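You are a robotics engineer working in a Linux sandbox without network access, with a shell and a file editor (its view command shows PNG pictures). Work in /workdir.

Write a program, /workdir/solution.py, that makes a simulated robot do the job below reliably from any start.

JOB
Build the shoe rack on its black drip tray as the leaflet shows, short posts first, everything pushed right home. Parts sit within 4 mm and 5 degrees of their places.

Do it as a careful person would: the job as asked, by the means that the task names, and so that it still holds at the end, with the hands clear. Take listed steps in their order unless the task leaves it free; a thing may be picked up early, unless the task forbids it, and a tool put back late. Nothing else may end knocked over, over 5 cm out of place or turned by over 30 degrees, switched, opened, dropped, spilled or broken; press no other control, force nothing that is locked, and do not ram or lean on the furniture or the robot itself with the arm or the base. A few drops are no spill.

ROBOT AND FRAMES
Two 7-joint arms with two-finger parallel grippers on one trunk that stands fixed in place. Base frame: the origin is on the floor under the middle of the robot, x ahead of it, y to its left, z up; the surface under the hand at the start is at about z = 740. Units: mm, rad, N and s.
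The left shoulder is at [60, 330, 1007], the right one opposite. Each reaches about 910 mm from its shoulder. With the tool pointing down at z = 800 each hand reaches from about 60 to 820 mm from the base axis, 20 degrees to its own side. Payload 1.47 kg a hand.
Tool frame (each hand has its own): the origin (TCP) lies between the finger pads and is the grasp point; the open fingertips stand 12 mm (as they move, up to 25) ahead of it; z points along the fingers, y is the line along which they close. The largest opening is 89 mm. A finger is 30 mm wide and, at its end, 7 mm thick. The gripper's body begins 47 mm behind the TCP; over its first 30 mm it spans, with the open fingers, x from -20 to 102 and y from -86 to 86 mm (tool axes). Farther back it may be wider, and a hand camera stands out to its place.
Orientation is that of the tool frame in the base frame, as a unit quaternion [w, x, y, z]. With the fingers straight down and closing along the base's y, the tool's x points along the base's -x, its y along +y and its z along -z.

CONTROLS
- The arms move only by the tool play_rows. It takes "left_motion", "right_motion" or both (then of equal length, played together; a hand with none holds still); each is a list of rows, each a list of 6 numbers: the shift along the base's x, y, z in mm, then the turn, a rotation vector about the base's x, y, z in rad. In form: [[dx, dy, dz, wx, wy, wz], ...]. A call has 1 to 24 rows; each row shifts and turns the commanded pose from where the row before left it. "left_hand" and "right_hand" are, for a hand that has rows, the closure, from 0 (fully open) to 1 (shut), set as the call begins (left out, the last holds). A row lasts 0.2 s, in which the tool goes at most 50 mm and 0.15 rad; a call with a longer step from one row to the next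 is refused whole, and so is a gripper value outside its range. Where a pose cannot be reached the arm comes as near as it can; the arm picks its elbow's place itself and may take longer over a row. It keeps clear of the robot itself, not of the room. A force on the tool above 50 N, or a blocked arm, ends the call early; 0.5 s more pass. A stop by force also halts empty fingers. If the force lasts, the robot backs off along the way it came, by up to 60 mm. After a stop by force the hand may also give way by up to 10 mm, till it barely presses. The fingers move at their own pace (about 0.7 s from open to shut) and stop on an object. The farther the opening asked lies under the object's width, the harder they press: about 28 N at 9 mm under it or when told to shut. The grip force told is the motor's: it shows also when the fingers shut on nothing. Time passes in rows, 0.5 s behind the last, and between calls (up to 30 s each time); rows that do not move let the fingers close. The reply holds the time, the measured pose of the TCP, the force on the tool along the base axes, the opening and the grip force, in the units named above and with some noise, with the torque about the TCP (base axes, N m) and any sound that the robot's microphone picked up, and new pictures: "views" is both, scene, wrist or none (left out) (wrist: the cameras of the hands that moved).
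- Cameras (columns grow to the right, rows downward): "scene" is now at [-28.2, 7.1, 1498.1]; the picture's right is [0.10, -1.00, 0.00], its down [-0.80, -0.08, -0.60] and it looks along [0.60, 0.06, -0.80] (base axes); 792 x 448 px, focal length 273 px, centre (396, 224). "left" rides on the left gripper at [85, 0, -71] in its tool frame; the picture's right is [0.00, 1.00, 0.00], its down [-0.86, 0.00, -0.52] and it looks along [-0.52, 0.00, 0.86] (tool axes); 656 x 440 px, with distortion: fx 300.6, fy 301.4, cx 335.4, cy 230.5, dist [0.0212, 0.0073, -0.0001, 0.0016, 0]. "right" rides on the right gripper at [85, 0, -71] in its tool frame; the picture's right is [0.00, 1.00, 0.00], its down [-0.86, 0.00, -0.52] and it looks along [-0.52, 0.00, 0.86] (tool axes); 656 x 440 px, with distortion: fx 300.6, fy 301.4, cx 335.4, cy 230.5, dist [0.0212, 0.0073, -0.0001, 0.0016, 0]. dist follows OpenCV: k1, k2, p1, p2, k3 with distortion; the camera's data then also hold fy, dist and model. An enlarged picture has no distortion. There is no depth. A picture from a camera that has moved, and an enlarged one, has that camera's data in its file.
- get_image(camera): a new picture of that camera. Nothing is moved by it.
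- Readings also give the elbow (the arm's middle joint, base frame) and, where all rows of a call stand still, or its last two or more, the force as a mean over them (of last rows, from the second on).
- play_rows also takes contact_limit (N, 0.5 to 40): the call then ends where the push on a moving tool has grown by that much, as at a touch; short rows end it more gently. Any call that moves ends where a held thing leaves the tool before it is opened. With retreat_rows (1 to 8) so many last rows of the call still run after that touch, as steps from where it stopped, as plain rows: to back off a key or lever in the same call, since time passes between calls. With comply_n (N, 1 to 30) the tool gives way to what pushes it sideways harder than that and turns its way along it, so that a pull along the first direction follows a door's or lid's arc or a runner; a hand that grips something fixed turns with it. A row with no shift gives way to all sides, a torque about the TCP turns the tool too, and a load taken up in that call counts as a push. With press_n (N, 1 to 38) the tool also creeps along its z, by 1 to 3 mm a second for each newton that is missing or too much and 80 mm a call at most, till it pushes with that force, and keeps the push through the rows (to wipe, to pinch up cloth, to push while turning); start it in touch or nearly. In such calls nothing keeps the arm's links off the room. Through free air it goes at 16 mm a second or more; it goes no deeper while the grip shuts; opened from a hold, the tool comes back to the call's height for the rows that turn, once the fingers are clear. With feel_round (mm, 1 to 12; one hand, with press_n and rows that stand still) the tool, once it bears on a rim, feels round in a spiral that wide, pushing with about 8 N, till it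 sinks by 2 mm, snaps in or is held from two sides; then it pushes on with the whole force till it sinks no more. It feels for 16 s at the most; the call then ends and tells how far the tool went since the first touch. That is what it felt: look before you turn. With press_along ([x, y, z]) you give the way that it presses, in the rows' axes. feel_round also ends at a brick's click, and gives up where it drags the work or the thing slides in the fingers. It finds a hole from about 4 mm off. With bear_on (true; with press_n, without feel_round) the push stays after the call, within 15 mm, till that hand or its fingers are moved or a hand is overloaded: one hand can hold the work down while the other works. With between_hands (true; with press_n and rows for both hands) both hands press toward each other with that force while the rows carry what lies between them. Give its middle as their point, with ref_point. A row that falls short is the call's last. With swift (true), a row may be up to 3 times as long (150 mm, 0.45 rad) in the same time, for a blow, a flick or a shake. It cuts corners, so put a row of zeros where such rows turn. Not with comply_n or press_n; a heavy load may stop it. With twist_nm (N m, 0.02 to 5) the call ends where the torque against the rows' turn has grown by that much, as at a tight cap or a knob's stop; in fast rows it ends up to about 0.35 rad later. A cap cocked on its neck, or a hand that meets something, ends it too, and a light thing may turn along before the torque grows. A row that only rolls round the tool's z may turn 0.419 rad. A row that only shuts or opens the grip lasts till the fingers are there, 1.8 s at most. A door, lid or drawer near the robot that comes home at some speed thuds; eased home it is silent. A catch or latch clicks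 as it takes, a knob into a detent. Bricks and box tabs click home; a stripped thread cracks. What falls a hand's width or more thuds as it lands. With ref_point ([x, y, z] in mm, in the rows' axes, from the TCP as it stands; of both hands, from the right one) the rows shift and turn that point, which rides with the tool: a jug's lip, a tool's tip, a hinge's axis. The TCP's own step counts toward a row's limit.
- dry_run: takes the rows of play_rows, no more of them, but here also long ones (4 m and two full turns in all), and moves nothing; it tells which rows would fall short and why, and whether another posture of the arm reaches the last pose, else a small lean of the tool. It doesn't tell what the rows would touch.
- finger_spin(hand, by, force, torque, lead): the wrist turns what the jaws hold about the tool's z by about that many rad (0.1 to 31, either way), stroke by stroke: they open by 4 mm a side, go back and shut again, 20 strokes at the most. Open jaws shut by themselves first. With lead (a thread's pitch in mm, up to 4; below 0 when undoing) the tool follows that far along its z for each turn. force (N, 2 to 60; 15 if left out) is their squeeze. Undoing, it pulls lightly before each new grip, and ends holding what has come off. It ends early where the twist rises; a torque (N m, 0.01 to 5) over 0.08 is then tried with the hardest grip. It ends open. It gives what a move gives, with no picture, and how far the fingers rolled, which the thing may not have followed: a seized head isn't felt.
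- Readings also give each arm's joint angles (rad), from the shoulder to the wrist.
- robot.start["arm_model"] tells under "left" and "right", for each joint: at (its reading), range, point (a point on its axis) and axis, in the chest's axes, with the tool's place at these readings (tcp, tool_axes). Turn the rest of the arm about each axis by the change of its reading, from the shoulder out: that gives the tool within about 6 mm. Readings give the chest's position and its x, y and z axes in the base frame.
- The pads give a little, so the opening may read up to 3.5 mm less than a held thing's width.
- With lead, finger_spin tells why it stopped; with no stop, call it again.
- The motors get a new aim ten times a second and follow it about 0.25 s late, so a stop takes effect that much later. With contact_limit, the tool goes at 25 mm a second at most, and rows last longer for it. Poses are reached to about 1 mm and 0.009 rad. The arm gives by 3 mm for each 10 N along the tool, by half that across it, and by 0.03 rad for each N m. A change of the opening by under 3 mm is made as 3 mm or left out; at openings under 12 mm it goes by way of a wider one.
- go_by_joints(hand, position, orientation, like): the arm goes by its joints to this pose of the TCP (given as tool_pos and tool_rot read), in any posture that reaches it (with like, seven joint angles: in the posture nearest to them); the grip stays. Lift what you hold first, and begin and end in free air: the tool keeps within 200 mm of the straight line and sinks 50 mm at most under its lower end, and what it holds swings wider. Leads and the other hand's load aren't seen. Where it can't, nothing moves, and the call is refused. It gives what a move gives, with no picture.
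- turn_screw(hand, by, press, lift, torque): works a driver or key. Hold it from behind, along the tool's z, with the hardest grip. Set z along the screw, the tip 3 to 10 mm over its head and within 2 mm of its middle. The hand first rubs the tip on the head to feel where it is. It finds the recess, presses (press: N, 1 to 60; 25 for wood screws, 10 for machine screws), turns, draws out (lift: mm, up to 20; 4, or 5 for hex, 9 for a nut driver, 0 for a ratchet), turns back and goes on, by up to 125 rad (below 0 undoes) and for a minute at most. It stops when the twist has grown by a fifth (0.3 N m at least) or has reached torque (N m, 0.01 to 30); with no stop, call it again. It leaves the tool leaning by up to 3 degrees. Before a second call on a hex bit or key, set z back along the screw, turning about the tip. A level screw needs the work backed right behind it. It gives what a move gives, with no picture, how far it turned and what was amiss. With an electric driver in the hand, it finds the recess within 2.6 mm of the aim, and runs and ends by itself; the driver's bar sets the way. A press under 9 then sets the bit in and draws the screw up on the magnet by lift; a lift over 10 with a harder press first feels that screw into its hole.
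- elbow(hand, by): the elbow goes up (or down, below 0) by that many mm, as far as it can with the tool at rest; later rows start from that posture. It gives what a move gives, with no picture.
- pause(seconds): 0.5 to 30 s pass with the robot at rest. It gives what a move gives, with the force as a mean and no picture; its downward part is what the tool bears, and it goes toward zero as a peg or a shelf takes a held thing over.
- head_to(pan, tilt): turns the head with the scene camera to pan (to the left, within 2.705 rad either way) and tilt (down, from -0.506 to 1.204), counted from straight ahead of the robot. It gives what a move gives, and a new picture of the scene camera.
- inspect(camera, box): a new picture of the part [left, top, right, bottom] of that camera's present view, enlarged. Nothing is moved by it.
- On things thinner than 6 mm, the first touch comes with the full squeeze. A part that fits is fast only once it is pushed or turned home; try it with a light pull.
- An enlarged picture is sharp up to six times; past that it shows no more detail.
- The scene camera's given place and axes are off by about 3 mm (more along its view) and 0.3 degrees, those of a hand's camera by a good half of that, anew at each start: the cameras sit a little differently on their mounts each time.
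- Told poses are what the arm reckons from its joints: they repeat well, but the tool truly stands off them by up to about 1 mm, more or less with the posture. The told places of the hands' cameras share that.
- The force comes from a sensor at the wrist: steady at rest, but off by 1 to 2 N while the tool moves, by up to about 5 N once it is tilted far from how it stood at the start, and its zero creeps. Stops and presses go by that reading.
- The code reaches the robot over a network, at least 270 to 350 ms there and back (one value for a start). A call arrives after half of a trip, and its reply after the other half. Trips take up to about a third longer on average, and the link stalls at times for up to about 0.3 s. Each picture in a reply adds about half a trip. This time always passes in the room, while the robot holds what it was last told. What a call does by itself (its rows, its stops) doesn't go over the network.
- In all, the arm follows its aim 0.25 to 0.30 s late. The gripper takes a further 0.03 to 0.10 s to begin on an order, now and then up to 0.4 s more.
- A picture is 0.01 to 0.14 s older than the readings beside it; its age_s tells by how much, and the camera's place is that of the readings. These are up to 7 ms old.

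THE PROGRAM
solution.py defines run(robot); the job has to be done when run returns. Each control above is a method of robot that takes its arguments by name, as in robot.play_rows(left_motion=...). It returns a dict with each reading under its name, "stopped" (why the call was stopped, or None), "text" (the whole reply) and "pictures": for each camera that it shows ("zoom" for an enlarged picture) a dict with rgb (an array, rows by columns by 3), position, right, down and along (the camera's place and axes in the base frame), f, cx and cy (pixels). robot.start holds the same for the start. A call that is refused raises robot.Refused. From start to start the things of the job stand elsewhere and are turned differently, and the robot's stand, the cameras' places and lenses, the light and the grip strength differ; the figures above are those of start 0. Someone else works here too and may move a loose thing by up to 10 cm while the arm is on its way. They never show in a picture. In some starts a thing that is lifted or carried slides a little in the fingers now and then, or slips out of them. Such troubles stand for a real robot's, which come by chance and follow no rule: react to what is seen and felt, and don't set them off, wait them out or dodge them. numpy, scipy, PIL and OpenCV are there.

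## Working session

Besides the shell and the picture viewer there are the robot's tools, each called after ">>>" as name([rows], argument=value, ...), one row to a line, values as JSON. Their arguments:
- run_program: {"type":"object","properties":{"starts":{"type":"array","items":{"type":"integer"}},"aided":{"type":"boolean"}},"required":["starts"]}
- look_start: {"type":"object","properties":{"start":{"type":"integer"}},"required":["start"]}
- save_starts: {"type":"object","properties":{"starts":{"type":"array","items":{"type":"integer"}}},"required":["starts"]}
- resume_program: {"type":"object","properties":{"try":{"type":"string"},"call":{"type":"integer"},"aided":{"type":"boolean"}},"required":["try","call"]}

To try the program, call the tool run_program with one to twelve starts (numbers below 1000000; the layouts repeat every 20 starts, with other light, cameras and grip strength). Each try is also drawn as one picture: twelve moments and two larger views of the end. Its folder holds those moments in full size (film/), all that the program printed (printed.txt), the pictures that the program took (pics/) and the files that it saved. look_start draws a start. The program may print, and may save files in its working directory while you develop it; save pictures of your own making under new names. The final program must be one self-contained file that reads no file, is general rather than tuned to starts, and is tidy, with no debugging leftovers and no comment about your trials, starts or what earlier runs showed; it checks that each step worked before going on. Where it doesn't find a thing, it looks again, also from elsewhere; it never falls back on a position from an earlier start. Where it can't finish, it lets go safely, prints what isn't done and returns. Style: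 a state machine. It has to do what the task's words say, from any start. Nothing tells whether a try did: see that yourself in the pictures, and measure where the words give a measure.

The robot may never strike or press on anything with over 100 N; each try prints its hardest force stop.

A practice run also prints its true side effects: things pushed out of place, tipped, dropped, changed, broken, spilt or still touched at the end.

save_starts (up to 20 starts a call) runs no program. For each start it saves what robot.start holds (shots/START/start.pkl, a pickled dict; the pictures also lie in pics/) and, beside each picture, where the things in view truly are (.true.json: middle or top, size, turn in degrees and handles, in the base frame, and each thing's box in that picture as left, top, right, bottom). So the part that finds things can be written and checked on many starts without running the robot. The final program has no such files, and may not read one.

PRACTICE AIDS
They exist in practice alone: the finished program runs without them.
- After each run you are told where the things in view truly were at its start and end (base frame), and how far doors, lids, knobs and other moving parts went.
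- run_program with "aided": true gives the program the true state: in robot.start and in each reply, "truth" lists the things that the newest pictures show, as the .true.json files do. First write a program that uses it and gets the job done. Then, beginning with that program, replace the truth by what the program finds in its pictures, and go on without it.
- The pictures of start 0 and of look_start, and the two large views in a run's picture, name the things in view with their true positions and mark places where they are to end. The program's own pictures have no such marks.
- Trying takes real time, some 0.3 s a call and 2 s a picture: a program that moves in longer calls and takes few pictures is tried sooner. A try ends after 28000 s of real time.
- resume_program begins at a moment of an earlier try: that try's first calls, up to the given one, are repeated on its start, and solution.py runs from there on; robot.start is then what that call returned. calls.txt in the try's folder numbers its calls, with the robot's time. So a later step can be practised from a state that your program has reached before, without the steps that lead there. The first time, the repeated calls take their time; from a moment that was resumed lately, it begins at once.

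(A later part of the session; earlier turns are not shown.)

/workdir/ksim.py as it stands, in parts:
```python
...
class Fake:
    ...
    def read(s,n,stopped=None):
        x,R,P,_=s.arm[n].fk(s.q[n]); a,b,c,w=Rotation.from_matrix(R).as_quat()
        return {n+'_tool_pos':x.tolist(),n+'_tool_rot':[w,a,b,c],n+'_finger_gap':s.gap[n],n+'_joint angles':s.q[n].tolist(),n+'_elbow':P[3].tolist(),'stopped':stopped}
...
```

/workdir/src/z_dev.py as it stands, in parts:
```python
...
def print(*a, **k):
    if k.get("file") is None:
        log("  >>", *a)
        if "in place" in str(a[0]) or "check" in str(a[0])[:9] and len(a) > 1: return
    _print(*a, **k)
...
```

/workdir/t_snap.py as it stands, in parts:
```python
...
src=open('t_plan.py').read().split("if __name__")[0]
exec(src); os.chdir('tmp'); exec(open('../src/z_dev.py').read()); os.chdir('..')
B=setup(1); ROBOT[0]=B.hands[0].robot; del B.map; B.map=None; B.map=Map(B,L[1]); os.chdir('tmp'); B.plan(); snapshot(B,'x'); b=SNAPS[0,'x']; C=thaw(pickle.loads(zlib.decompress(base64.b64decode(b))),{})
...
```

```bash
cd /workdir; ls -la old old/src_016; wc -l old/src_016/*; python3 - <<'E'
s=open('src/z_dev.py').read()
blk=s[:s.index('#def set_down')]
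t=s.replace(blk,'')
open('tmp/z_dev_fixed.py','w').write(t)
print(t)
print('-----');print(blk)
E
```

```text
old:
total 56
drwxr-xr-x  3 agent agent 4096 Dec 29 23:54 .
drwxr-xr-x 10 agent agent 4096 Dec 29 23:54 ..
-rw-r--r--  1 agent agent 3205 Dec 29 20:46 exp1.py
-rw-r--r--  1 agent agent 1315 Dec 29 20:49 exp2.py
-rw-r--r--  1 agent agent 3591 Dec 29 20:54 exp3.py
-rw-r--r--  1 agent agent 2454 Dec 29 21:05 exp4.py
-rw-r--r--  1 agent agent 2148 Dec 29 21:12 exp5.py
-rw-r--r--  1 agent agent 4447 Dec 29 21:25 exp6.py
-rw-r--r--  1 agent agent 3015 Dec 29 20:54 expbase.py
-rw-r--r--  1 agent agent 2334 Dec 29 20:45 kin0.py
-rw-r--r--  1 agent agent 4447 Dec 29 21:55 last_exp.py
drwxr-xr-x  2 agent agent 4096 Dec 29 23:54 src_016

old/src_016:
total 76
drwxr-xr-x 2 agent agent  4096 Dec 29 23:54 .
drwxr-xr-x 3 agent agent  4096 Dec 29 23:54 ..
-rw-r--r-- 1 agent agent  3732 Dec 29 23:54 a_geometry.py
-rw-r--r-- 1 agent agent  7556 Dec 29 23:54 b_parts.py
-rw-r--r-- 1 agent agent  7197 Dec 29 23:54 c_vision.py
-rw-r--r-- 1 agent agent 15287 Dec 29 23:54 d_hand.py
-rw-r--r-- 1 agent agent 13019 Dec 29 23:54 e_job.py
-rw-r--r-- 1 agent agent  1685 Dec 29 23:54 start0.py
-rw-r--r-- 1 agent agent  1161 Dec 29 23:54 x_reach.py
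-rw-r--r-- 1 agent agent  7593 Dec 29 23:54 z_dev.py
   99 old/src_016/a_geometry.py
  180 old/src_016/b_parts.py
  136 old/src_016/c_vision.py
  295 old/src_016/d_hand.py
  308 old/src_016/e_job.py
    1 old/src_016/start0.py
   17 old/src_016/x_reach.py
  147 old/src_016/z_dev.py
 1183 total
#def set_down(self, places, spin):
    pose = places[0].stance(self.move.hold, spin)
    log("  set_down at", r1(pose), "shifts", [r1(yawed(p.middle - self.move.goal.middle, -self.tray.yaw)[:2]) for p in places[:4]], "yaw", round(wrap(places[0].yaw - self.move.goal.yaw), 1))
    ok = _sd(self, places, spin)
    log("  height", round(self.move.hand.pose[2] - pose[2], 1), "pose off", r1(wrap(self.move.hand.pose - pose)))
    return ok
 def set_down(self, places, spin):
    pose = places[0].stance(self.move.hold, spin)
    log("  set_down at", r1(pose), "shifts", [r1(yawed(p.middle - self.move.goal.middle, -self.tray.yaw)[:2]) for p in places[:4]], "yaw", round(wrap(places[0].yaw - self.move.goal.yaw), 1))
    ok = _sd(self, places, spin)
    log("  height", round(self.move.hand.pose[2] - pose[2], 1), "pose off", r1(wrap(self.move.hand.pose - pose)))
    return ok
=def set_down(self, places, spin):
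    pose = places[0].stance(self.move.hold, spin)
    log("  set_down at", r1(pose), "shifts", [r1(yawed(p.middle - self.move.goal.middle, -self.tray.yaw)[:2]) for p in places[:4]], "yaw", round(wrap(places[0].yaw - self.move.goal.yaw), 1))
    ok = _sd(self, places, spin)
    log("  height", round(self.move.hand.pose[2] - pose[2], 1), "pose off", r1(wrap(self.move.hand.pose - pose)))
    return ok
=def set_down(self, places, spin):
    pose = places[0].stance(self.move.hold, spin)
    log("  set_down at", r1(pose), "shifts", [r1(yawed(p.middle - self.move.goal.middle, -self.tray.yaw)[:2]) for p in places[:4]], "yaw", round(wrap(places[0].yaw - self.move.goal.yaw), 1))
    ok = _sd(self, places, spin)
    log("  height", round(self.move.hand.pose[2] - pose[2], 1), "pose off", r1(wrap(self.move.hand.pose - pose)))
    return ok
=def set_down(self, places, spin):
    pose = places[0].stance(self.move.hold, spin)
    log("  set_down at", r1(pose), "shifts", [r1(yawed(p.middle - self.move.goal.middle, -self.tray.yaw)[:2]) for p in places[:4]], "yaw", round(wrap(places[0].yaw - self.move.goal.yaw), 1))
    ok = _sd(self, places, spin)
    log("  height", round(self.move.hand.pose[2] - pose[2], 1), "pose off", r1(wrap(self.move.hand.pose - pose)))
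    return ok
=def set_down(self, places, spin):
    pose = places[0].stance(self.move.hold, spin)
    log("  set_down at", r1(pose), "shifts", [r1(yawed(p.middle - self.move.goal.middle, -self.tray.yaw)[:2]) for p in places[:4]], "yaw", round(wrap(places[0].yaw - self.move.goal.yaw), 1))
    ok = _sd(self, places, spin)
    log("  height", round(self.move.hand.pose[2] - pose[2], 1), "pose off", r1(wrap(self.move.hand.pose - pose)))
    return ok
=def set_down(self, places, spin):
    pose = places[0].stance(self.move.hold, spin)
    log("  set_down at", r1(pose), "shifts", [r1(yawed(p.middle - self.move.goal.middle, -self.tray.yaw)[:2]) for p in places[:4]], "yaw", round(wrap(places[0].yaw - self.move.goal.yaw), 1))
    ok = _sd(self, places, spin)
    log("  height", round(self.move.hand.pose[2] - pose[2], 1), "pose off", r1(wrap(self.move.hand.pose - pose)))
    return ok
=def set_down(self, places, spin):
    pose = places[0].stance(self.move.hold, spin)
    log("  set_down at", r1(pose), "shifts", [r1(yawed(p.middle - self.move.goal.middle, -self.tray.yaw)[:2]) for p in places[:4]], "yaw", round(wrap(places[0].yaw - self.move.goal.yaw), 1))
    ok = _sd(self, places, spin)
    log("  height", round(self.move.hand.pose[2] - pose[2], 1), "pose off", r1(wrap(self.move.hand.pose - pose)))
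    return ok
=def set_down(self, places, spin):
    pose = places[0].stance(self.move.hold, spin)
    log("  set_down at", r1(pose), "shifts", [r1(yawed(p.middle - self.move.goal.middle, -self.tray.yaw)[:2]) for p in places[:4]], "yaw", round(wrap(places[0].yaw - self.move.goal.yaw), 1))
    ok = _sd(self, places, spin)
    log("  height", round(self.move.hand.pose[2] - pose[2], 1), "pose off", r1(wrap(self.move.hand.pose - pose)))
    return ok
=def set_down(self, places, spin):
    pose = places[0].stance(self.move.hold, spin)
    log("  set_down at", r1(pose), "shifts", [r1(yawed(p.middle - self.move.goal.middle, -self.tray.yaw)[:2]) for p in places[:4]], "yaw", round(wrap(places[0].yaw - self.move.goal.yaw), 1))
    ok = _sd(self, places, spin)
    log("  height", round(self.move.hand.pose[2] - pose[2], 1), "pose off", r1(wrap(self.move.hand.pose - pose)))
    return ok
=def set_down(self, places, spin):
    pose = places[0].stance(self.move.hold, spin)
    log("  set_down at", r1(pose), "shifts", [r1(yawed(p.middle - self.move.goal.middle, -self.tray.yaw)[:2]) for p in places[:4]], "yaw", round(wrap(places[0].yaw - self.move.goal.yaw), 1))
    ok = _sd(self, places, spin)
    log("  height", round(self.move.hand.pose[2] - pose[2], 1), "pose off", r1(wrap(self.move.hand.pose - pose)))
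    return ok
=def set_down(self, places, spin):
    pose = places[0].stance(self.move.hold, spin)
    log("  set_down at", r1(pose), "shifts", [r1(yawed(p.middle - self.move.goal.middle, -self.tray.yaw)[:2]) for p in places[:4]], "yaw", round(wrap(places[0].yaw - self.move.goal.yaw), 1))
    ok = _sd(self, places, spin)
    log("  height", round(self.move.hand.pose[2] - pose[2], 1), "pose off", r1(wrap(self.move.hand.pose - pose)))
    return ok
=def set_down(self, places, spin):
    pose = places[0].stance(self.move.hold, spin)
    log("  set_down at", r1(pose), "shifts", [r1(yawed(p.middle - self.move.goal.middle, -self.tray.yaw)[:2]) for p in places[:4]], "yaw", round(wrap(places[0].yaw - self.move.goal.yaw), 1))
    ok = _sd(self, places, spin)
    log("  height", round(self.move.hand.pose[2] - pose[2], 1), "pose off", r1(wrap(self.move.hand.pose - pose)))
    return ok
=def set_down(self, places, spin):
    pose = places[0].stance(self.move.hold, spin)
    log("  set_down at", r1(pose), "shifts", [r1(yawed(p.middle - self.move.goal.middle, -self.tray.yaw)[:2]) for p in places[:4]], "yaw", round(wrap(places[0].yaw - self.move.goal.yaw), 1))
    ok = _sd(self, places, spin)
    log("  height", round(self.move.hand.pose[2] - pose[2], 1), "pose off", r1(wrap(self.move.hand.pose - pose)))
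    return ok
=def set_down(self, places, spin):
    pose = places[0].stance(self.move.hold, spin)
    log("  set_down at", r1(pose), "shifts", [r1(yawed(p.middle - self.move.goal.middle, -self.tray.yaw)[:2]) for p in places[:4]], "yaw", round(wrap(places[0].yaw - self.move.goal.yaw), 1))
    ok = _sd(self, places, spin)
    log("  height", round(self.move.hand.pose[2] - pose[2], 1), "pose off", r1(wrap(self.move.hand.pose - pose)))
    return ok
=def set_down(self, places, spin):
    pose = places[0].stance(self.move.hold, spin)
    log("  set_down at", r1(pose), "shifts", [r1(yawed(p.middle - self.move.goal.middle, -self.tray.yaw)[:2]) for p in places[:4]], "yaw", round(wrap(places[0].yaw - self.move.goal.yaw), 1))
    ok = _sd(self, places, spin)
    log("  height", round(self.move.hand.pose[2] - pose[2], 1), "pose off", r1(wrap(self.move.hand.pose - pose)))
    return ok
=def set_down(self, places, spin):
    pose = places[0].stance(self.move.hold, spin)
    log("  set_down at", r1(pose), "shifts", [r1(yawed(p.middle - self.move.goal.middle, -self.tray.yaw)[:2]) for p in places[:4]], "yaw", round(wrap(places[0].yaw - self.move.goal.yaw), 1))
    ok = _sd(self, places, spin)
    log("  height", round(self.move.hand.pose[2] - pose[2], 1), "pose off", r1(wrap(self.move.hand.pose - pose)))
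    return ok
=def set_down(self, places, spin):
    pose = places[0].stance(self.move.hold, spin)
    log("  set_down at", r1(pose), "shifts", [r1(yawed(p.middle - self.move.goal.middle, -self.tray.yaw)[:2]) for p in places[:4]], "yaw", round(wrap(places[0].yaw - self.move.goal.yaw), 1))
    ok = _sd(self, places, spin)
    log("  height", round(self.move.hand.pose[2] - pose[2], 1), "pose off", r1(wrap(self.move.hand.pose - pose)))
    return ok
=def set_down(self, places, spin):
    pose = places[0].stance(self.move.hold, spin)
    log("  set_down at", r1(pose), "shifts", [r1(yawed(p.middle - self.move.goal.middle, -self.tray.yaw)[:2]) for p in places[:4]], "yaw", round(wrap(places[0].yaw - self.move.goal.yaw), 1))
    ok = _sd(self, places, spin)
    log("  height", round(self.move.hand.pose[2] - pose[2], 1), "pose off", r1(wrap(self.move.hand.pose - pose)))
    return ok
=def set_down(self, places, spin):
    pose = places[0].stance(self.move.hold, spin)
    log("  set_down at", r1(pose), "shifts", [r1(yawed(p.middle - self.move.goal.middle, -self.tray.yaw)[:2]) for p in places[:4]], "yaw", round(wrap(places[0].yaw - self.move.goal.yaw), 1))
    ok = _sd(self, places, spin)
    log("  height", round(self.move.hand.pose[2] - pose[2], 1), "pose off", r1(wrap(self.move.hand.pose - pose)))
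    return ok
=def set_down(self, places, spin):
    pose = places[0].stance(self.move.hold, spin)
    log("  set_down at", r1(pose), "shifts", [r1(yawed(p.middle - self.move.goal.middle, -self.tray.yaw)[:2]) for p in places[:4]], "yaw", round(wrap(places[0].yaw - self.move.goal.yaw), 1))
    ok = _sd(self, places, spin)
    log("  height", round(self.move.hand.pose[2] - pose[2], 1), "pose off", r1(wrap(self.move.hand.pose - pose)))
    return ok
=def set_down(self, places, spin):
    pose = places[0].stance(self.move.hold, spin)
    log("  set_down at", r1(pose), "shifts", [r1(yawed(p.middle - self.move.goal.middle, -self.tray.yaw)[:2]) for p in places[:4]], "yaw", round(wrap(places[0].yaw - self.move.goal.yaw), 1))
    ok = _sd(self, places, spin)
    log("  height", round(self.move.hand.pose[2] - pose[2], 1), "pose off", r1(wrap(self.move.hand.pose - pose)))
    return ok
=def set_down(self, places, spin):
    pose = places[0].stance(self.move.hold, spin)
    log("  set_down at", r1(pose), "shifts", [r1(yawed(p.middle - self.move.goal.middle, -self.tray.yaw)[:2]) for p in places[:4]], "yaw", round(wrap(places[0].yaw - self.move.goal.yaw), 1))
    ok = _sd(self, places, spin)
    log("  height", round(self.move.hand.pose[2] - pose[2], 1), "pose off", r1(wrap(self.move.hand.pose - pose)))
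    return ok
=def set_down(self, places, spin):
    pose = places[0].stance(self.move.hold, spin)
    log("  set_down at", r1(pose), "shifts", [r1(yawed(p.middle - self.move.goal.middle, -self.tray.yaw)[:2]) for p in places[:4]], "yaw", round(wrap(places[0].yaw - self.move.goal.yaw), 1))
    ok = _sd(self, places, spin)
    log("  height", round(self.move.hand.pose[2] - pose[2], 1), "pose off", r1(wrap(self.move.hand.pose - pose)))
    return ok
=def set_down(self, places, spin):
    pose = places[0].stance(self.move.hold, spin)
    log("  set_down at", r1(pose), "shifts", [r1(yawed(p.middle - self.move.goal.middle, -self.tray.yaw)[:2]) for p in places[:4]], "yaw", round(wrap(places[0].yaw - self.move.goal.yaw), 1))
    ok = _sd(self, places, spin)
    log("  height", round(self.move.hand.pose[2] - pose[2], 1), "pose off", r1(wrap(self.move.hand.pose - pose)))
    return ok
=def set_down(self, places, spin):
    pose = places[0].stance(self.move.hold, spin)
    log("  set_down at", r1(pose), "shifts", [r1(yawed(p.middle - self.move.goal.middle, -self.tray.yaw)[:2]) for p in places[:4]], "yaw", round(wrap(places[0].yaw - self.move.goal.yaw), 1))
    ok = _sd(self, places, spin)
    log("  height", round(self.move.hand.pose[2] - pose[2], 1), "pose off", r1(wrap(self.move.hand.pose - pose)))
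    return ok
=def set_down(self, places, spin):
    pose = places[0].stance(self.move.hold, spin)
    log("  set_down at", r1(pose), "shifts", [r1(yawed(p.middle - self.move.goal.middle, -self.tray.yaw)[:2]) for p in places[:4]], "yaw", round(wrap(places[0].yaw - self.move.goal.yaw), 1))
    ok = _sd(self, places, spin)
    log("  height", round(self.move.hand.pose[2] - pose[2], 1), "pose off", r1(wrap(self.move.hand.pose - pose)))
    return ok
=def set_down(self, places, spin):
    pose = places[0].stance(self.move.hold, spin)
    log("  set_down at", r1(pose), "shifts", [r1(yawed(p.middle - self.move.goal.middle, -self.tray.yaw)[:2]) for p in places[:4]], "yaw", round(wrap(places[0].yaw - self.move.goal.yaw), 1))
    ok = _sd(self, places, spin)
    log("  height", round(self.move.hand.pose[2] - pose[2], 1), "pose off", r1(wrap(self.move.hand.pose - pose)))
    return ok
=def set_down(self, places, spin):
    pose = places[0].stance(self.move.hold, spin)
    log("  set_down at", r1(pose), "shifts", [r1(yawed(p.middle - self.move.goal.middle, -self.tray.yaw)[:2]) for p in places[:4]], "yaw", round(wrap(places[0].yaw - self.move.goal.yaw), 1))
    ok = _sd(self, places, spin)
    log("  height", round(self.move.hand.pose[2] - pose[2], 1), "pose off", r1(wrap(self.move.hand.pose - pose)))
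    return ok
=def set_down(self, places, spin):
    pose = places[0].stance(self.move.hold, spin)
    log("  set_down at", r1(pose), "shifts", [r1(yawed(p.middle - self.move.goal.middle, -self.tray.yaw)[:2]) for p in places[:4]], "yaw", round(wrap(places[0].yaw - self.move.goal.yaw), 1))
    ok = _sd(self, places, spin)
    log("  height", round(self.move.hand.pose[2] - pose[2], 1), "pose off", r1(wrap(self.move.hand.pose - pose)))
    return ok
=def set_down(self, places, spin):
    pose = places[0].stance(self.move.hold, spin)
    log("  set_down at", r1(pose), "shifts", [r1(yawed(p.middle - self.move.goal.middle, -self.tray.yaw)[:2]) for p in places[:4]], "yaw", round(wrap(places[0].yaw - self.move.goal.yaw), 1))
    ok = _sd(self, places, spin)
    log("  height", round(self.move.hand.pose[2] - pose[2], 1), "pose off", r1(wrap(self.move.hand.pose - pose)))
    return ok
=def set_down(self, places, spin):
< truncated lines 224-45539 >
...og("  height", round(self.move.hand.pose[2] - pose[2], 1), "pose off", r1(wrap(self.move.hand.pose - pose)))
    return ok
,def set_down(self, places, spin):
    pose = places[0].stance(self.move.hold, spin)
    log("  set_down at", r1(pose), "shifts", [r1(yawed(p.middle - self.move.goal.middle, -self.tray.yaw)[:2]) for p in places[:4]], "yaw", round(wrap(places[0].yaw - self.move.goal.yaw), 1))
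    ok = _sd(self, places, spin)
    log("  height", round(self.move.hand.pose[2] - pose[2], 1), "pose off", r1(wrap(self.move.hand.pose - pose)))
    return ok
 def set_down(self, places, spin):
    pose = places[0].stance(self.move.hold, spin)
    log("  set_down at", r1(pose), "shifts", [r1(yawed(p.middle - self.move.goal.middle, -self.tray.yaw)[:2]) for p in places[:4]], "yaw", round(wrap(places[0].yaw - self.move.goal.yaw), 1))
    ok = _sd(self, places, spin)
    log("  height", round(self.move.hand.pose[2] - pose[2], 1), "pose off", r1(wrap(self.move.hand.pose - pose)))
    return ok
Cdef set_down(self, places, spin):
    pose = places[0].stance(self.move.hold, spin)
    log("  set_down at", r1(pose), "shifts", [r1(yawed(p.middle - self.move.goal.middle, -self.tray.yaw)[:2]) for p in places[:4]], "yaw", round(wrap(places[0].yaw - self.move.goal.yaw), 1))
    ok = _sd(self, places, spin)
    log("  height", round(self.move.hand.pose[2] - pose[2], 1), "pose off", r1(wrap(self.move.hand.pose - pose)))
    return ok
Ldef set_down(self, places, spin):
    pose = places[0].stance(self.move.hold, spin)
    log("  set_down at", r1(pose), "shifts", [r1(yawed(p.middle - self.move.goal.middle, -self.tray.yaw)[:2]) for p in places[:4]], "yaw", round(wrap(places[0].yaw - self.move.goal.yaw), 1))
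    ok = _sd(self, places, spin)
    log("  height", round(self.move.hand.pose[2] - pose[2], 1), "pose off", r1(wrap(self.move.hand.pose - pose)))
    return ok
Odef set_down(self, places, spin):
    pose = places[0].stance(self.move.hold, spin)
    log("  set_down at", r1(pose), "shifts", [r1(yawed(p.middle - self.move.goal.middle, -self.tray.yaw)[:2]) for p in places[:4]], "yaw", round(wrap(places[0].yaw - self.move.goal.yaw), 1))
    ok = _sd(self, places, spin)
    log("  height", round(self.move.hand.pose[2] - pose[2], 1), "pose off", r1(wrap(self.move.hand.pose - pose)))
    return ok
Cdef set_down(self, places, spin):
    pose = places[0].stance(self.move.hold, spin)
    log("  set_down at", r1(pose), "shifts", [r1(yawed(p.middle - self.move.goal.middle, -self.tray.yaw)[:2]) for p in places[:4]], "yaw", round(wrap(places[0].yaw - self.move.goal.yaw), 1))
    ok = _sd(self, places, spin)
    log("  height", round(self.move.hand.pose[2] - pose[2], 1), "pose off", r1(wrap(self.move.hand.pose - pose)))
    return ok
Kdef set_down(self, places, spin):
    pose = places[0].stance(self.move.hold, spin)
    log("  set_down at", r1(pose), "shifts", [r1(yawed(p.middle - self.move.goal.middle, -self.tray.yaw)[:2]) for p in places[:4]], "yaw", round(wrap(places[0].yaw - self.move.goal.yaw), 1))
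    ok = _sd(self, places, spin)
    log("  height", round(self.move.hand.pose[2] - pose[2], 1), "pose off", r1(wrap(self.move.hand.pose - pose)))
    return ok
[def set_down(self, places, spin):
    pose = places[0].stance(self.move.hold, spin)
    log("  set_down at", r1(pose), "shifts", [r1(yawed(p.middle - self.move.goal.middle, -self.tray.yaw)[:2]) for p in places[:4]], "yaw", round(wrap(places[0].yaw - self.move.goal.yaw), 1))
    ok = _sd(self, places, spin)
    log("  height", round(self.move.hand.pose[2] - pose[2], 1), "pose off", r1(wrap(self.move.hand.pose - pose)))
    return ok
0def set_down(self, places, spin):
    pose = places[0].stance(self.move.hold, spin)
    log("  set_down at", r1(pose), "shifts", [r1(yawed(p.middle - self.move.goal.middle, -self.tray.yaw)[:2]) for p in places[:4]], "yaw", round(wrap(places[0].yaw - self.move.goal.yaw), 1))
    ok = _sd(self, places, spin)
    log("  height", round(self.move.hand.pose[2] - pose[2], 1), "pose off", r1(wrap(self.move.hand.pose - pose)))
    return ok
]def set_down(self, places, spin):
    pose = places[0].stance(self.move.hold, spin)
    log("  set_down at", r1(pose), "shifts", [r1(yawed(p.middle - self.move.goal.middle, -self.tray.yaw)[:2]) for p in places[:4]], "yaw", round(wrap(places[0].yaw - self.move.goal.yaw), 1))
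    ok = _sd(self, places, spin)
    log("  height", round(self.move.hand.pose[2] - pose[2], 1), "pose off", r1(wrap(self.move.hand.pose - pose)))
    return ok
,def set_down(self, places, spin):
    pose = places[0].stance(self.move.hold, spin)
    log("  set_down at", r1(pose), "shifts", [r1(yawed(p.middle - self.move.goal.middle, -self.tray.yaw)[:2]) for p in places[:4]], "yaw", round(wrap(places[0].yaw - self.move.goal.yaw), 1))
    ok = _sd(self, places, spin)
    log("  height", round(self.move.hand.pose[2] - pose[2], 1), "pose off", r1(wrap(self.move.hand.pose - pose)))
    return ok
 def set_down(self, places, spin):
    pose = places[0].stance(self.move.hold, spin)
    log("  set_down at", r1(pose), "shifts", [r1(yawed(p.middle - self.move.goal.middle, -self.tray.yaw)[:2]) for p in places[:4]], "yaw", round(wrap(places[0].yaw - self.move.goal.yaw), 1))
    ok = _sd(self, places, spin)
    log("  height", round(self.move.hand.pose[2] - pose[2], 1), "pose off", r1(wrap(self.move.hand.pose - pose)))
    return ok
"def set_down(self, places, spin):
    pose = places[0].stance(self.move.hold, spin)
    log("  set_down at", r1(pose), "shifts", [r1(yawed(p.middle - self.move.goal.middle, -self.tray.yaw)[:2]) for p in places[:4]], "yaw", round(wrap(places[0].yaw - self.move.goal.yaw), 1))
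    ok = _sd(self, places, spin)
    log("  height", round(self.move.hand.pose[2] - pose[2], 1), "pose off", r1(wrap(self.move.hand.pose - pose)))
    return ok
cdef set_down(self, places, spin):
    pose = places[0].stance(self.move.hold, spin)
    log("  set_down at", r1(pose), "shifts", [r1(yawed(p.middle - self.move.goal.middle, -self.tray.yaw)[:2]) for p in places[:4]], "yaw", round(wrap(places[0].yaw - self.move.goal.yaw), 1))
    ok = _sd(self, places, spin)
    log("  height", round(self.move.hand.pose[2] - pose[2], 1), "pose off", r1(wrap(self.move.hand.pose - pose)))
    return ok
adef set_down(self, places, spin):
    pose = places[0].stance(self.move.hold, spin)
    log("  set_down at", r1(pose), "shifts", [r1(yawed(p.middle - self.move.goal.middle, -self.tray.yaw)[:2]) for p in places[:4]], "yaw", round(wrap(places[0].yaw - self.move.goal.yaw), 1))
    ok = _sd(self, places, spin)
    log("  height", round(self.move.hand.pose[2] - pose[2], 1), "pose off", r1(wrap(self.move.hand.pose - pose)))
    return ok
ldef set_down(self, places, spin):
    pose = places[0].stance(self.move.hold, spin)
    log("  set_down at", r1(pose), "shifts", [r1(yawed(p.middle - self.move.goal.middle, -self.tray.yaw)[:2]) for p in places[:4]], "yaw", round(wrap(places[0].yaw - self.move.goal.yaw), 1))
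    ok = _sd(self, places, spin)
    log("  height", round(self.move.hand.pose[2] - pose[2], 1), "pose off", r1(wrap(self.move.hand.pose - pose)))
    return ok
ldef set_down(self, places, spin):
    pose = places[0].stance(self.move.hold, spin)
    log("  set_down at", r1(pose), "shifts", [r1(yawed(p.middle - self.move.goal.middle, -self.tray.yaw)[:2]) for p in places[:4]], "yaw", round(wrap(places[0].yaw - self.move.goal.yaw), 1))
    ok = _sd(self, places, spin)
    log("  height", round(self.move.hand.pose[2] - pose[2], 1), "pose off", r1(wrap(self.move.hand.pose - pose)))
    return ok
sdef set_down(self, places, spin):
    pose = places[0].stance(self.move.hold, spin)
    log("  set_down at", r1(pose), "shifts", [r1(yawed(p.middle - self.move.goal.middle, -self.tray.yaw)[:2]) for p in places[:4]], "yaw", round(wrap(places[0].yaw - self.move.goal.yaw), 1))
    ok = _sd(self, places, spin)
    log("  height", round(self.move.hand.pose[2] - pose[2], 1), "pose off", r1(wrap(self.move.hand.pose - pose)))
    return ok
"def set_down(self, places, spin):
    pose = places[0].stance(self.move.hold, spin)
    log("  set_down at", r1(pose), "shifts", [r1(yawed(p.middle - self.move.goal.middle, -self.tray.yaw)[:2]) for p in places[:4]], "yaw", round(wrap(places[0].yaw - self.move.goal.yaw), 1))
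    ok = _sd(self, places, spin)
    log("  height", round(self.move.hand.pose[2] - pose[2], 1), "pose off", r1(wrap(self.move.hand.pose - pose)))
    return ok
,def set_down(self, places, spin):
    pose = places[0].stance(self.move.hold, spin)
    log("  set_down at", r1(pose), "shifts", [r1(yawed(p.middle - self.move.goal.middle, -self.tray.yaw)[:2]) for p in places[:4]], "yaw", round(wrap(places[0].yaw - self.move.goal.yaw), 1))
    ok = _sd(self, places, spin)
    log("  height", round(self.move.hand.pose[2] - pose[2], 1), "pose off", r1(wrap(self.move.hand.pose - pose)))
    return ok
 def set_down(self, places, spin):
    pose = places[0].stance(self.move.hold, spin)
    log("  set_down at", r1(pose), "shifts", [r1(yawed(p.middle - self.move.goal.middle, -self.tray.yaw)[:2]) for p in places[:4]], "yaw", round(wrap(places[0].yaw - self.move.goal.yaw), 1))
    ok = _sd(self, places, spin)
    log("  height", round(self.move.hand.pose[2] - pose[2], 1), "pose off", r1(wrap(self.move.hand.pose - pose)))
    return ok
Ndef set_down(self, places, spin):
    pose = places[0].stance(self.move.hold, spin)
    log("  set_down at", r1(pose), "shifts", [r1(yawed(p.middle - self.move.goal.middle, -self.tray.yaw)[:2]) for p in places[:4]], "yaw", round(wrap(places[0].yaw - self.move.goal.yaw), 1))
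    ok = _sd(self, places, spin)
    log("  height", round(self.move.hand.pose[2] - pose[2], 1), "pose off", r1(wrap(self.move.hand.pose - pose)))
    return ok
Cdef set_down(self, places, spin):
    pose = places[0].stance(self.move.hold, spin)
    log("  set_down at", r1(pose), "shifts", [r1(yawed(p.middle - self.move.goal.middle, -self.tray.yaw)[:2]) for p in places[:4]], "yaw", round(wrap(places[0].yaw - self.move.goal.yaw), 1))
    ok = _sd(self, places, spin)
    log("  height", round(self.move.hand.pose[2] - pose[2], 1), "pose off", r1(wrap(self.move.hand.pose - pose)))
    return ok
Adef set_down(self, places, spin):
    pose = places[0].stance(self.move.hold, spin)
    log("  set_down at", r1(pose), "shifts", [r1(yawed(p.middle - self.move.goal.middle, -self.tray.yaw)[:2]) for p in places[:4]], "yaw", round(wrap(places[0].yaw - self.move.goal.yaw), 1))
    ok = _sd(self, places, spin)
    log("  height", round(self.move.hand.pose[2] - pose[2], 1), "pose off", r1(wrap(self.move.hand.pose - pose)))
    return ok
Ldef set_down(self, places, spin):
    pose = places[0].stance(self.move.hold, spin)
    log("  set_down at", r1(pose), "shifts", [r1(yawed(p.middle - self.move.goal.middle, -self.tray.yaw)[:2]) for p in places[:4]], "yaw", round(wrap(places[0].yaw - self.move.goal.yaw), 1))
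    ok = _sd(self, places, spin)
    log("  height", round(self.move.hand.pose[2] - pose[2], 1), "pose off", r1(wrap(self.move.hand.pose - pose)))
    return ok
Ldef set_down(self, places, spin):
    pose = places[0].stance(self.move.hold, spin)
    log("  set_down at", r1(pose), "shifts", [r1(yawed(p.middle - self.move.goal.middle, -self.tray.yaw)[:2]) for p in places[:4]], "yaw", round(wrap(places[0].yaw - self.move.goal.yaw), 1))
    ok = _sd(self, places, spin)
    log("  height", round(self.move.hand.pose[2] - pose[2], 1), "pose off", r1(wrap(self.move.hand.pose - pose)))
    return ok
[def set_down(self, places, spin):
    pose = places[0].stance(self.move.hold, spin)
    log("  set_down at", r1(pose), "shifts", [r1(yawed(p.middle - self.move.goal.middle, -self.tray.yaw)[:2]) for p in places[:4]], "yaw", round(wrap(places[0].yaw - self.move.goal.yaw), 1))
    ok = _sd(self, places, spin)
    log("  height", round(self.move.hand.pose[2] - pose[2], 1), "pose off", r1(wrap(self.move.hand.pose - pose)))
    return ok
0def set_down(self, places, spin):
    pose = places[0].stance(self.move.hold, spin)
    log("  set_down at", r1(pose), "shifts", [r1(yawed(p.middle - self.move.goal.middle, -self.tray.yaw)[:2]) for p in places[:4]], "yaw", round(wrap(places[0].yaw - self.move.goal.yaw), 1))
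    ok = _sd(self, places, spin)
    log("  height", round(self.move.hand.pose[2] - pose[2], 1), "pose off", r1(wrap(self.move.hand.pose - pose)))
    return ok
]def set_down(self, places, spin):
    pose = places[0].stance(self.move.hold, spin)
    log("  set_down at", r1(pose), "shifts", [r1(yawed(p.middle - self.move.goal.middle, -self.tray.yaw)[:2]) for p in places[:4]], "yaw", round(wrap(places[0].yaw - self.move.goal.yaw), 1))
    ok = _sd(self, places, spin)
    log("  height", round(self.move.hand.pose[2] - pose[2], 1), "pose off", r1(wrap(self.move.hand.pose - pose)))
    return ok
)def set_down(self, places, spin):
    pose = places[0].stance(self.move.hold, spin)
    log("  set_down at", r1(pose), "shifts", [r1(yawed(p.middle - self.move.goal.middle, -self.tray.yaw)[:2]) for p in places[:4]], "yaw", round(wrap(places[0].yaw - self.move.goal.yaw), 1))
    ok = _sd(self, places, spin)
    log("  height", round(self.move.hand.pose[2] - pose[2], 1), "pose off", r1(wrap(self.move.hand.pose - pose)))
    return ok

def set_down(self, places, spin):
    pose = places[0].stance(self.move.hold, spin)
    log("  set_down at", r1(pose), "shifts", [r1(yawed(p.middle - self.move.goal.middle, -self.tray.yaw)[:2]) for p in places[:4]], "yaw", round(wrap(places[0].yaw - self.move.goal.yaw), 1))
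    ok = _sd(self, places, spin)
    log("  height", round(self.move.hand.pose[2] - pose[2], 1), "pose off", r1(wrap(self.move.hand.pose - pose)))
    return ok

-----
def set_down(self, places, spin):
    pose = places[0].stance(self.move.hold, spin)
    log("  set_down at", r1(pose), "shifts", [r1(yawed(p.middle - self.move.goal.middle, -self.tray.yaw)[:2]) for p in places[:4]], "yaw", round(wrap(places[0].yaw - self.move.goal.yaw), 1))
    ok = _sd(self, places, spin)
    log("  height", round(self.move.hand.pose[2] - pose[2], 1), "pose off", r1(wrap(self.move.hand.pose - pose)))
    return ok

def set_down(self, places, spin):
    pose = places[0].stance(self.move.hold, spin)
    log("  set_down at", r1(pose), "shifts", [r1(yawed(p.middle - self.move.goal.middle, -self.tray.yaw)[:2]) for p in places[:4]], "yaw", round(wrap(places[0].yaw - self.move.goal.yaw), 1))
    ok = _sd(self, places, spin)
    log("  height", round(self.move.hand.pose[2] - pose[2], 1), "pose off", r1(wrap(self.move.hand.pose - pose)))
    return ok

def set_down(self, places, spin):
    pose = places[0].stance(self.move.hold, spin)
    log("  set_down at", r1(pose), "shifts", [r1(yawed(p.middle - self.move.goal.middle, -self.tray.yaw)[:2]) for p in places[:4]], "yaw", round(wrap(places[0].yaw - self.move.goal.yaw), 1))
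    ok = _sd(self, places, spin)
    log("  height", round(self.move.hand.pose[2] - pose[2], 1), "pose off", r1(wrap(self.move.hand.pose - pose)))
    return ok
```

```bash
cd /workdir; cat t_plan.py; cat sl.sh; cat resume.py; cat fin.py; ls runs; du -sh runs; df -h . | tail -1
```

```text
import pickle,time,sys
exec(''.join(open(f'src/{n}.py').read() for n in('a_geometry','b_parts','c_vision','d_hand','e_job')))
L=pickle.load(open('tmp/layouts.pkl','rb'))
class Rb: pass
class Map:
    def __init__(s,B,T):
        s.left_edge=max(628,max(t['centre'][1] for t in T if 'rail' in t['name'])+68); s.S=B.solids()[1:]; s.x0=B.holder.middle[0]-50; s.leaf=B.tray.at((143,0,0))
    def room(s,P):
        d=min(beside(P,s.S).min(),(s.left_edge-P[:,1]).min(),(P[:,0]-s.x0).min())
        return min(d,beside(P,np.array([[s.leaf[0]+150,s.leaf[1],0,150,200,0,0]])).min())
def setup(k):
    T=L[k]; r=Rb(); r.start=pickle.load(open(f'shots/{k}/start.pkl','rb')); B=Builder(r); g=lambda n:[t for t in T if n in t['name']]
    t=g('tray')[0]; B.tray=Tray([*t['centre'][:2],740],t['yaw']+90)
    P=np.array([t['centre'] for t in g('post')]); B.holder=Holder([*P.mean(0)[:2],740],g('post')[0]['yaw'])
    B.loose=[ShortPost(t['centre']) for t in g('short')]+[LongPost(t['centre']) for t in g('long')]
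    B.loose+=[Rail(t['centre']-yawed((4.5,0,0),t['yaw']),t['yaw']-90) for t in g('rail')]
    t=max(g('tube'),key=lambda t:t['centre'][1]); B.loose+=[Tube(t['centre']+yawed((0,-43*i,0),t['yaw']),t['yaw']) for i in range(6)]
    B.map=Map(B,T); return B
if __name__=='__main__':
  for k in map(int,sys.argv[1:]):
    B=setup(k); t0=time.time(); o=[]
    while B.todo:
        try: B.plan()
        except Trouble as e: o.append(str(e)); break
        m=B.move; h=m.hand; a=m.part.stance(m.hold,m.take); b=m.goal.stance(m.hold,m.put); note=''
        try:
            h.reading[h.name+'_finger_gap']=89; h.load=None
            for mk in m.part.marks(): h.viewpoint(mk.point,a,B.solids(),(0,0),True)
            B.loose.remove(m.part); h.load=m.part.load(a); h.reading[h.name+'_finger_gap']=m.part.width
            if m.slot:
                w=0
                for mk in m.slot.marks(B.tray):
                    try: v=h.viewpoint(mk.point,b,B.solids(),(0,0),True)
                    except Unseen: note+=' nv'; continue
                    note+=''; e=v[:3]+attitude(v)@h.mount-mk.point; w=max(w,np.hypot(*e[:2])/e[2])
                if w>.45: note+=f' slant{w:.1f}'
        except Trouble as e: note=' NOVIEW'
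        o.append(f"{m.part.name.split()[-1][0] if m.slot else 'STAGE'}{h.name[0].upper()}{m.cost:.0f}"+(f"[{m.hold.tilt},{m.hold.offset},{h.twist(a):.0f}>{h.twist(b):.0f}]" if m.cost>3.5 else '')+note)
        if m.slot: B.built.append(B.todo.pop(0))
        else: B.loose.append(m.goal)
    print(k,f'{time.time()-t0:.0f}s',*o,flush=True)
#!/bin/bash
# compact log
grep -v -E "^   (side rail|shelf tube)|  cal |not found.*890|^  posts|>> .*in place|\] (plan|calibrate|count_posts|seat|check|aim|fetch)|>> (aim|fetch|check|seat):" "$1" | sed -E "s/stop=stopped in row [0-9]+ \((left|right) hand\): //; s/the force on the tool changed by as much as was asked;?/TOUCH/; s/play_rows //; s/stop=None//; s/'contact_limit'/cl/; s/'press_n'/p/; s/'feel_round'/feel/; s/Hold\(flip=/H(/; s/Spin\(turn=/S(/g; s/(tilt|offset|roll)=//g; s/it sank and bears again, or is held from two.*/SANK/; s/ T \[[^]]*\]//; s/, /,/g" | cut -c1-170
# usage: resume.py RUN CALL STATE  -> appends the snapshot to solution.py (build with z_dev first)
import sys,pickle
S=pickle.load(open(f'runs/{sys.argv[1]}/snaps.pkl','rb'))
k=(int(sys.argv[2]),sys.argv[3])
open('solution.py','a').write(f"\nRESUME = {(k[0],k[1],S[k])!r}\n")
# last known true pose of each built part relative to its nominal place in the tray's frame
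import pickle,sys,numpy as np
exec(''.join(open(f'src/{n}.py').read() for n in('a_geometry','b_parts')))
SL=list(leaflet())
def rel(truth,tray):
    o={}
    for t in truth:
        c=np.array(t['centre'],float)
        if 'rail' in t['name']: c-=yawed((4.5,0,0),t['yaw'])
        p=yawed(c-tray.middle,-tray.yaw)
        for s in SL:
            if s.kind.name==t['name'] and np.abs(p-s.place).max()<25: o[s.label]=(p-s.place,t.get('tilt'),wrap(2*(t['yaw']-tray.yaw-90))/2)
    return o
def series(d):
    T=pickle.load(open(d+'/trace.pkl','rb')); tray=None
    for t in T:
        tr=t['truth'] or []
        for x in tr:
            if 'tray' in x['name']:
                ps=[q for q in tr if q['name']=='short post']
                tray=Tray([*x['centre'][:2],740],x['yaw']+90)
        if tray: yield t,rel(tr,tray)
if __name__=='__main__':
  for d in sys.argv[1:]:
    last={}
    for t,o in series(d): last.update(o)
    print(d,' '.join(f"{''.join(w[0] for w in s.label.split())}:{last[s.label][0][0]:.0f},{last[s.label][0][1]:.0f},{last[s.label][0][2]:.0f}/{last[s.label][1] if s.kind is not Tube else ''}" for s in SL if s.label in last).replace('-0','0'))
002_start0
003_start0
004_start0
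005_start0
006_start0
007_start0
008_start100
008_start120
008_start140
008_start160
008_start20
008_start40
008_start60
008_start80
009_start1
009_start10
009_start17
009_start5
010_start17
011_start1
011_start10
011_start19
011_start2
011_start5
011_start7
012_start1
013_start1
014_start1
015_start1
016_start10
016_start12
016_start13
016_start18
016_start3
016_start4
016_start5
016_start7
1.2G	runs
/dev/vda        252G  2.6G   79G   4% /
```

```bash
cd /workdir; python3 - <<'E'
s=open('src/z_dev.py').read()
blk=s[:s.index('#def set_down')]
n=len(blk)
# pattern: blk + c + blk + c ...
t=''.join(s[i] for i in range(n,len(s),n+1))
open('src/z_dev.py','w').write(t)
print(len(t), t.count('\n'))
E
cat src/z_dev.py | cut -c1-220 | head -160
```

```text
2531 46
#========================elggmrpk,rec mL onl.t "d ga
 rtafeO u=u
U {CC=0]erv tnpodpry,lt .lt
a Hda
fa(l no a
  _lsfctl*) CC0=.tcc,LK]  r  g(rh n  :   U["m]=
 RH_s] g(rh n  
 CL]=
 P[  n.tpte)r}  A.pdi(NL0 noctlhde.m o=O[,o=lpeg=longlde.ain n a=A[,rh.ttt)        ise.ansfa "otne]eosfei[lne eo]fcresfa "oe,r=g(lne gproe)  d  r  g(e"".l(n  a t.ast(e_ it,cc,cs,hd tp " djn l"oil   dnctloi(ne""tme:of #CL
A [;P [;RE ;TE 'Hda clsh=a.g
fite,a,o,od ,*: e,ot ite,a,o,od ,*
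  e pn  g" {A[}itrpn}f{(ot rpn[] a pod[] 2 .lt} [:fsr{O[:fttsfo[:fp P[}
 ere,ota.g shSR=0_n=iu.nd nsfmksr,*: p i(l r ah*) SR0=e.o
 f  n g" {A[}ofn{(rpn}cesfce2"  tn
crfd nd atttn: c  r  U.t_s,]itnnept[]n[a"
 focru n  =ick=ma:pilnmpry[er]-hgil) ru "m]rnaatct" tnmd)te"w,kvokvn.e(ikn"l,ln}mri i s4OT o]NS 
frzomo
 f  B[:er(ot) iioimoru r"mod)
 fssn( p:er(l,.ne) iosI  iC  iTEN tn"s I"f  NeeC"f  Pl U_D
 fssn( p)nhar,_es:er(t po_a_ rzxmof io
 fssn( i,ue:er(po_a_ rzxmof io
 fssn( c:er(po_a_ite)sot s"c,(ee,e)fe( m)okvn.e(ikoi(ius rh rme)
 fy(.mu_=Tn_ol_nhar,_i_)nn itcoemn)   e[(] =emo    { f  ivs)ts  n  vw,f"
  iinae,iu)dr"=.b,,0   fssn( ry "e] .nuor,0ay(.n)/ 4   tn"j  po_a_ :rzvmof  idts}  tn"w 
fh( m: k 0   ="b"ru B[
 f  e:ermo[] ik=c"ru ol)[] ik=n:ergbs[1(tw,e)oxn[]   i(i""p" tn"s:i,tl:uektw,e)oxn[) ikn"c,Cnr:er{i"dt"ue:ot}]tw,e)tw,e)oabn[}   ="j
  mo[] =bc_e_la(f]
  f  if]ts:et(  abmo
  ru   tn[
fnst,a)  A[A[,a] s46ndzborsildpfe( ))ed) inen"a,sv""nh:u(d m)  ceu(A,p(rek,w) ceu(A,p(nsk,w)d astne
  garud,a) d sf
  l([LK]0s{A[}{m"   TE] m   nste,a)   y    s sf   xpTues:    o"TUE 
    i
  m lme    m="ry
    g r"rsfr.de ltya oe,1e.lril,e.lra d"sfaltd)    opne.o:     in itcpPt g ,.m (md)pa u(o(sr,)   fa  abt:    ohne.n:     ihar,f" g a,.m .u(f.*1111,e 3111 .lt,m"na(f.nm(rn1
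  ine=cnpt:    o"pt,(nerpil:)f isfoefssn( s]   fa  l"nmsoNenssteEH    l( v,.oa stalma.m hdrma.de u(pta,.k > (glil,.trnmo,)   fa  eh
    g a s (ptil,od.ry,)"p hdpi)    m="m
    g r"rsfr.de u(ltya ,gl (glil)    m="e"    l( u"nrrh.a)   tn
 et(ie m 
rsnte     tteO:r_a(.l)s=ud.to
fedne,a,p,a*)  s=a.aee.vhdsn  g ednt (s) h de,a,p,a*) l( it u( ,pef,1r(lmea.s-o)
 erhud.to s_w_i pnd i(,*: ike"l)so:   g > )    nleis(0  hkis(0[]nl( 1ru
 pn* kRU Neer(b)  B[ ro  y   fEMiNe    Blrotr(   l:    CL]nebb SE     twilldzbeme(s46edbb){
    r  hd rdgpt{ f  irosrim)f  ius)    .ntea)  ctxpo
  l(abkoae(;pntca.rtx)9:
 u(  rtcc,LK]"l"NL0
```

```bash
cd /workdir; cp old/src_016/z_dev.py src/z_dev.py; rm -f tmp/z_dev_fixed.py; git init -q . 2>/dev/null; printf 'runs\nshots\ntmp\npics\nstart0\n__pycache__\n' > .gitignore; git add -A >/dev/null 2>&1; git -c user.name=a -c user.email=a@b commit -qm wip; cut -c1-210 src/z_dev.py
```

```text
# ======================================================================= dev logging
import pickle, traceback, time
LOG = open("log.txt", "w")
def log(*a):
    print(*a, file=LOG, flush=True)
TRUTH = {}
CLOCK = [0.0]
def r1(v): return np.round(np.array(v, float), 1).tolist()
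_call = Hand.call
def call(self, control, **a):
    r = _call(self, control, **a)
    CLOCK[0] = r.get("clock", CLOCK[0])
    for t in r.get("truth", None) or []:
        TRUTH[t["name"]] = t
    TRUTH["_last"] = r.get("truth", None) or []
    NCALL[0] += 1
    NPIC[0] += len(r.get("pictures") or {})
    TRACE.append(dict(n=NCALL[0], control=control, hand=self.name, clock=CLOCK[0], pose=self.pose, gap=self.opening, load=self.load is not None, state=STATE[0], truth=r.get("truth"),
                      joints=self.reading[self.name + "_joint angles"], elbow=self.reading[self.name + "_elbow"], force=r.get(self.name + "_force"), grip=r.get(self.name + "_gripper_force")))
    odd = [l for l in r.get("text", "").split("\n") if l and not l.startswith(("left_", "right_", "clock", "chest", "head", "stopped in")) and "joints allow" not in l]
    if odd and control not in ("inspect", "get_image"): log(f"    #{NCALL[0]} TEXT", *[l[:200] for l in odd], self.reading[self.name + "_joint angles"])
    if r.get("stopped") or {"contact_limit", "press_n"} & a.keys():
        opts = {k: v for k, v in a.items() if "motion" not in k and k != "press_along"}
        log(f"    #{NCALL[0]} {control} {opts} -> z {self.pose[2]:.1f} xy {r1(self.pose[:2])} F {r.get(self.name+'_force')} T {r.get(self.name+'_torque')} gap {self.opening} stop={r.get('stopped')}", f"rows {le
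    return r
NCALL = [0]; NPIC = [0]; TRACE = []; STATE = ['']
Hand.call = call
_sight = Hand.sight
def sight(self, mark, work, solids, *a, **k):
    eye, point = _sight(self, mark, work, solids, *a, **k)
    d = eye - point
    log(f"    #{NCALL[0]} sight {r1(point)} off {r1((point - mark.point)[:2])} slant {np.round(d[:2] / d[2], 2).tolist()} h {d[2]:.0f} score {SCORE[0]:.2f} tilt {self.pose[4]:.0f} pic {NPIC[0]}")
    return eye, point
Hand.sight = sight
SCORE = [0]
_find = Picture.find
def find(self, mark, search, **k):
    p = _find(self, mark, search, **k)
    SCORE[0] = self.score
    if p is None: log(f"    #{NCALL[0]} not found {r1(mark.point)} score {self.score:.2f}")
    return p
Picture.find = find
def near_truth(thing):
    c = [t for t in TRUTH.get("_last", []) if thing.name.split()[-1] in t["name"]]
    if not c: return None
    t = min(c, key=lambda t: np.linalg.norm(np.array(t["centre"]) - thing.middle))
    return t["name"], r1(np.array(t["centre"]) - thing.middle), t.get("yaw"), {k: v for k, v in t.items() if k in ("tilt", "lean")}
import io, zlib, base64
ROBOT = [None]
SNAPS = {}
def freeze(o, memo):
    if o is ROBOT[0]: return ("robot",)
    if id(o) in memo: return ("ref", memo[id(o)])
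    if isinstance(o, type): return ("cls", o.__name__)
    if o is RING or o is CAP or o is TUBE_END: return ("cls", "RING" if o is RING else "CAP" if o is CAP else "TUBE_END")
    if isinstance(o, tuple) and hasattr(o, "_fields"): return ("nt", type(o).__name__, [freeze(x, memo) for x in o])
    if isinstance(o, (list, tuple)): return (type(o).__name__, [freeze(x, memo) for x in o])
    if isinstance(o, dict): return (type(o).__name__ if type(o) is Counter else "dict", [(freeze(k, memo), freeze(v, memo)) for k, v in o.items() if k not in ("pictures", "truth", "arm_model")])
    if type(o).__module__ == Thing.__module__ and hasattr(o, "__dict__") and not isinstance(o, enum.Enum):
        memo[id(o)] = n = len(memo)
        d = {k: v for k, v in vars(o).items() if k not in ("views", "fit")}
        if isinstance(o, Picture): d["rgb"] = o.rgb[:, :, :0]
        if isinstance(o, Survey): d["free"] = np.minimum(o.free, 60).astype(np.uint8) // 4 * 4
        return ("obj", n, type(o).__name__, {k: freeze(v, memo) for k, v in d.items()})
    return ("raw", o)
def thaw(f, memo):
    k = f[0]
    if k == "robot": return ROBOT[0]
    if k == "ref": return memo[f[1]]
    if k == "cls": return globals()[f[1]]
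    if k == "nt": return globals()[f[1]](*[thaw(x, memo) for x in f[2]])
    if k in ("list", "tuple"): return {"list": list, "tuple": tuple}[k](thaw(x, memo) for x in f[1])
    if k in ("dict", "Counter"): return {"dict": dict, "Counter": Counter}[k]({thaw(a, memo): thaw(b, memo) for a, b in f[1]})
    if k == "obj":
        memo[f[1]] = o = object.__new__(globals()[f[2]])
        for a, b in f[3].items(): setattr(o, a, thaw(b, memo))
        return o
    return f[1]
def snapshot(B, name):
    SNAPS[NCALL[0], name] = base64.b64encode(zlib.compress(pickle.dumps(freeze(B, {})))).decode()
    if name in ("plan", "survey", "finish"): dump()
def dump():
    pickle.dump(TRACE, open("trace.pkl", "wb")); pickle.dump(SNAPS, open("snaps.pkl", "wb"))
def wrap_state(name):
    f = getattr(Builder, name)
    def g(self):
        log(f"[{CLOCK[0]:.0f}s #{NCALL[0]}] {name}")
        STATE[0] = name
        snapshot(self, name)
        try:
            s = f(self)
        except Trouble as e:
            log("  TROUBLE", e)
            raise
        m = self.move
        if name == "survey":
            log("  tray", r1(self.tray.middle), self.tray.yaw, "holder", r1(self.holder.middle), self.holder.yaw, "edge", self.map.left_edge)
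            for p in self.loose:
                if not isinstance(p, Post): log("  ", p.name, r1(p.middle), p.yaw, round(float(p.score), 2))
        if name == "calibrate":
            for h in self.hands:
                if hasattr(h, "fit"): log("  cal", h.name, np.round(h.fit.x * [1, 1, 1, 1e3, 1e3, 1e3, 1, 1, 1], 2).tolist(), "max", np.abs(h.fit.fun).max().round(1))
        if name == "count_posts":
            log("  posts", [(p.name, r1(p.middle[:2])) for p in self.loose if isinstance(p, Post)])
        if name == "plan" and m is not None and s is State.FETCH:
            log("  move", m.slot and m.slot.label, m.hand.name, m.hold, r1(m.part.middle), round(m.part.yaw), m.take, "->", r1(m.goal.middle), m.put, round(m.cost, 1))
        if name == "fetch":
            log("  part was", r1(m.part.middle), round(m.part.yaw, 1), "gap", m.hand.opening)
        if name == "aim":
            log("  tray", r1(self.tray.middle), round(self.tray.yaw, 2), "goal", r1(m.goal.middle))
        if name == "check":
            log("  truth", near_truth(m.goal))
        return s
    setattr(Builder, name, g)
for _s in State:
    if _s is not State.DONE: wrap_state(_s.value)
_sd = Builder.set_down
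def set_down(self, part, spin, *a, **k):
    pose = part.stance(self.move.hold, spin)
    log("  set_down at", r1(pose))
    h = _sd(self, part, spin, *a, **k)
    log("  height", round(h, 1), "pose off", r1(wrap(self.move.hand.pose - pose)))
    return h
Builder.set_down = set_down
_print = print
def print(*a, **k):
    if k.get("file") is None:
        log("  >>", *a)
        if "in place" in str(a[0]) or "check" in str(a[0])[:9] and len(a) > 1: return
    _print(*a, **k)
RESUME = None
def run(robot):
    ROBOT[0] = robot
    try:
        if RESUME is None:
            Builder(robot).run()
        else:
            NCALL[0], name, blob = RESUME
            B = thaw(pickle.loads(zlib.decompress(base64.b64decode(blob))), {})
            for h in B.hands: h.reading.update({k: v for k, v in robot.start.items() if k != "pictures"})
            B.run(State(name))
    except Exception:
        log(traceback.format_exc()); _print(traceback.format_exc()[-900:])
    dump()
    _print("clock", CLOCK[0], "calls", NCALL[0])bash: git: command not found
```

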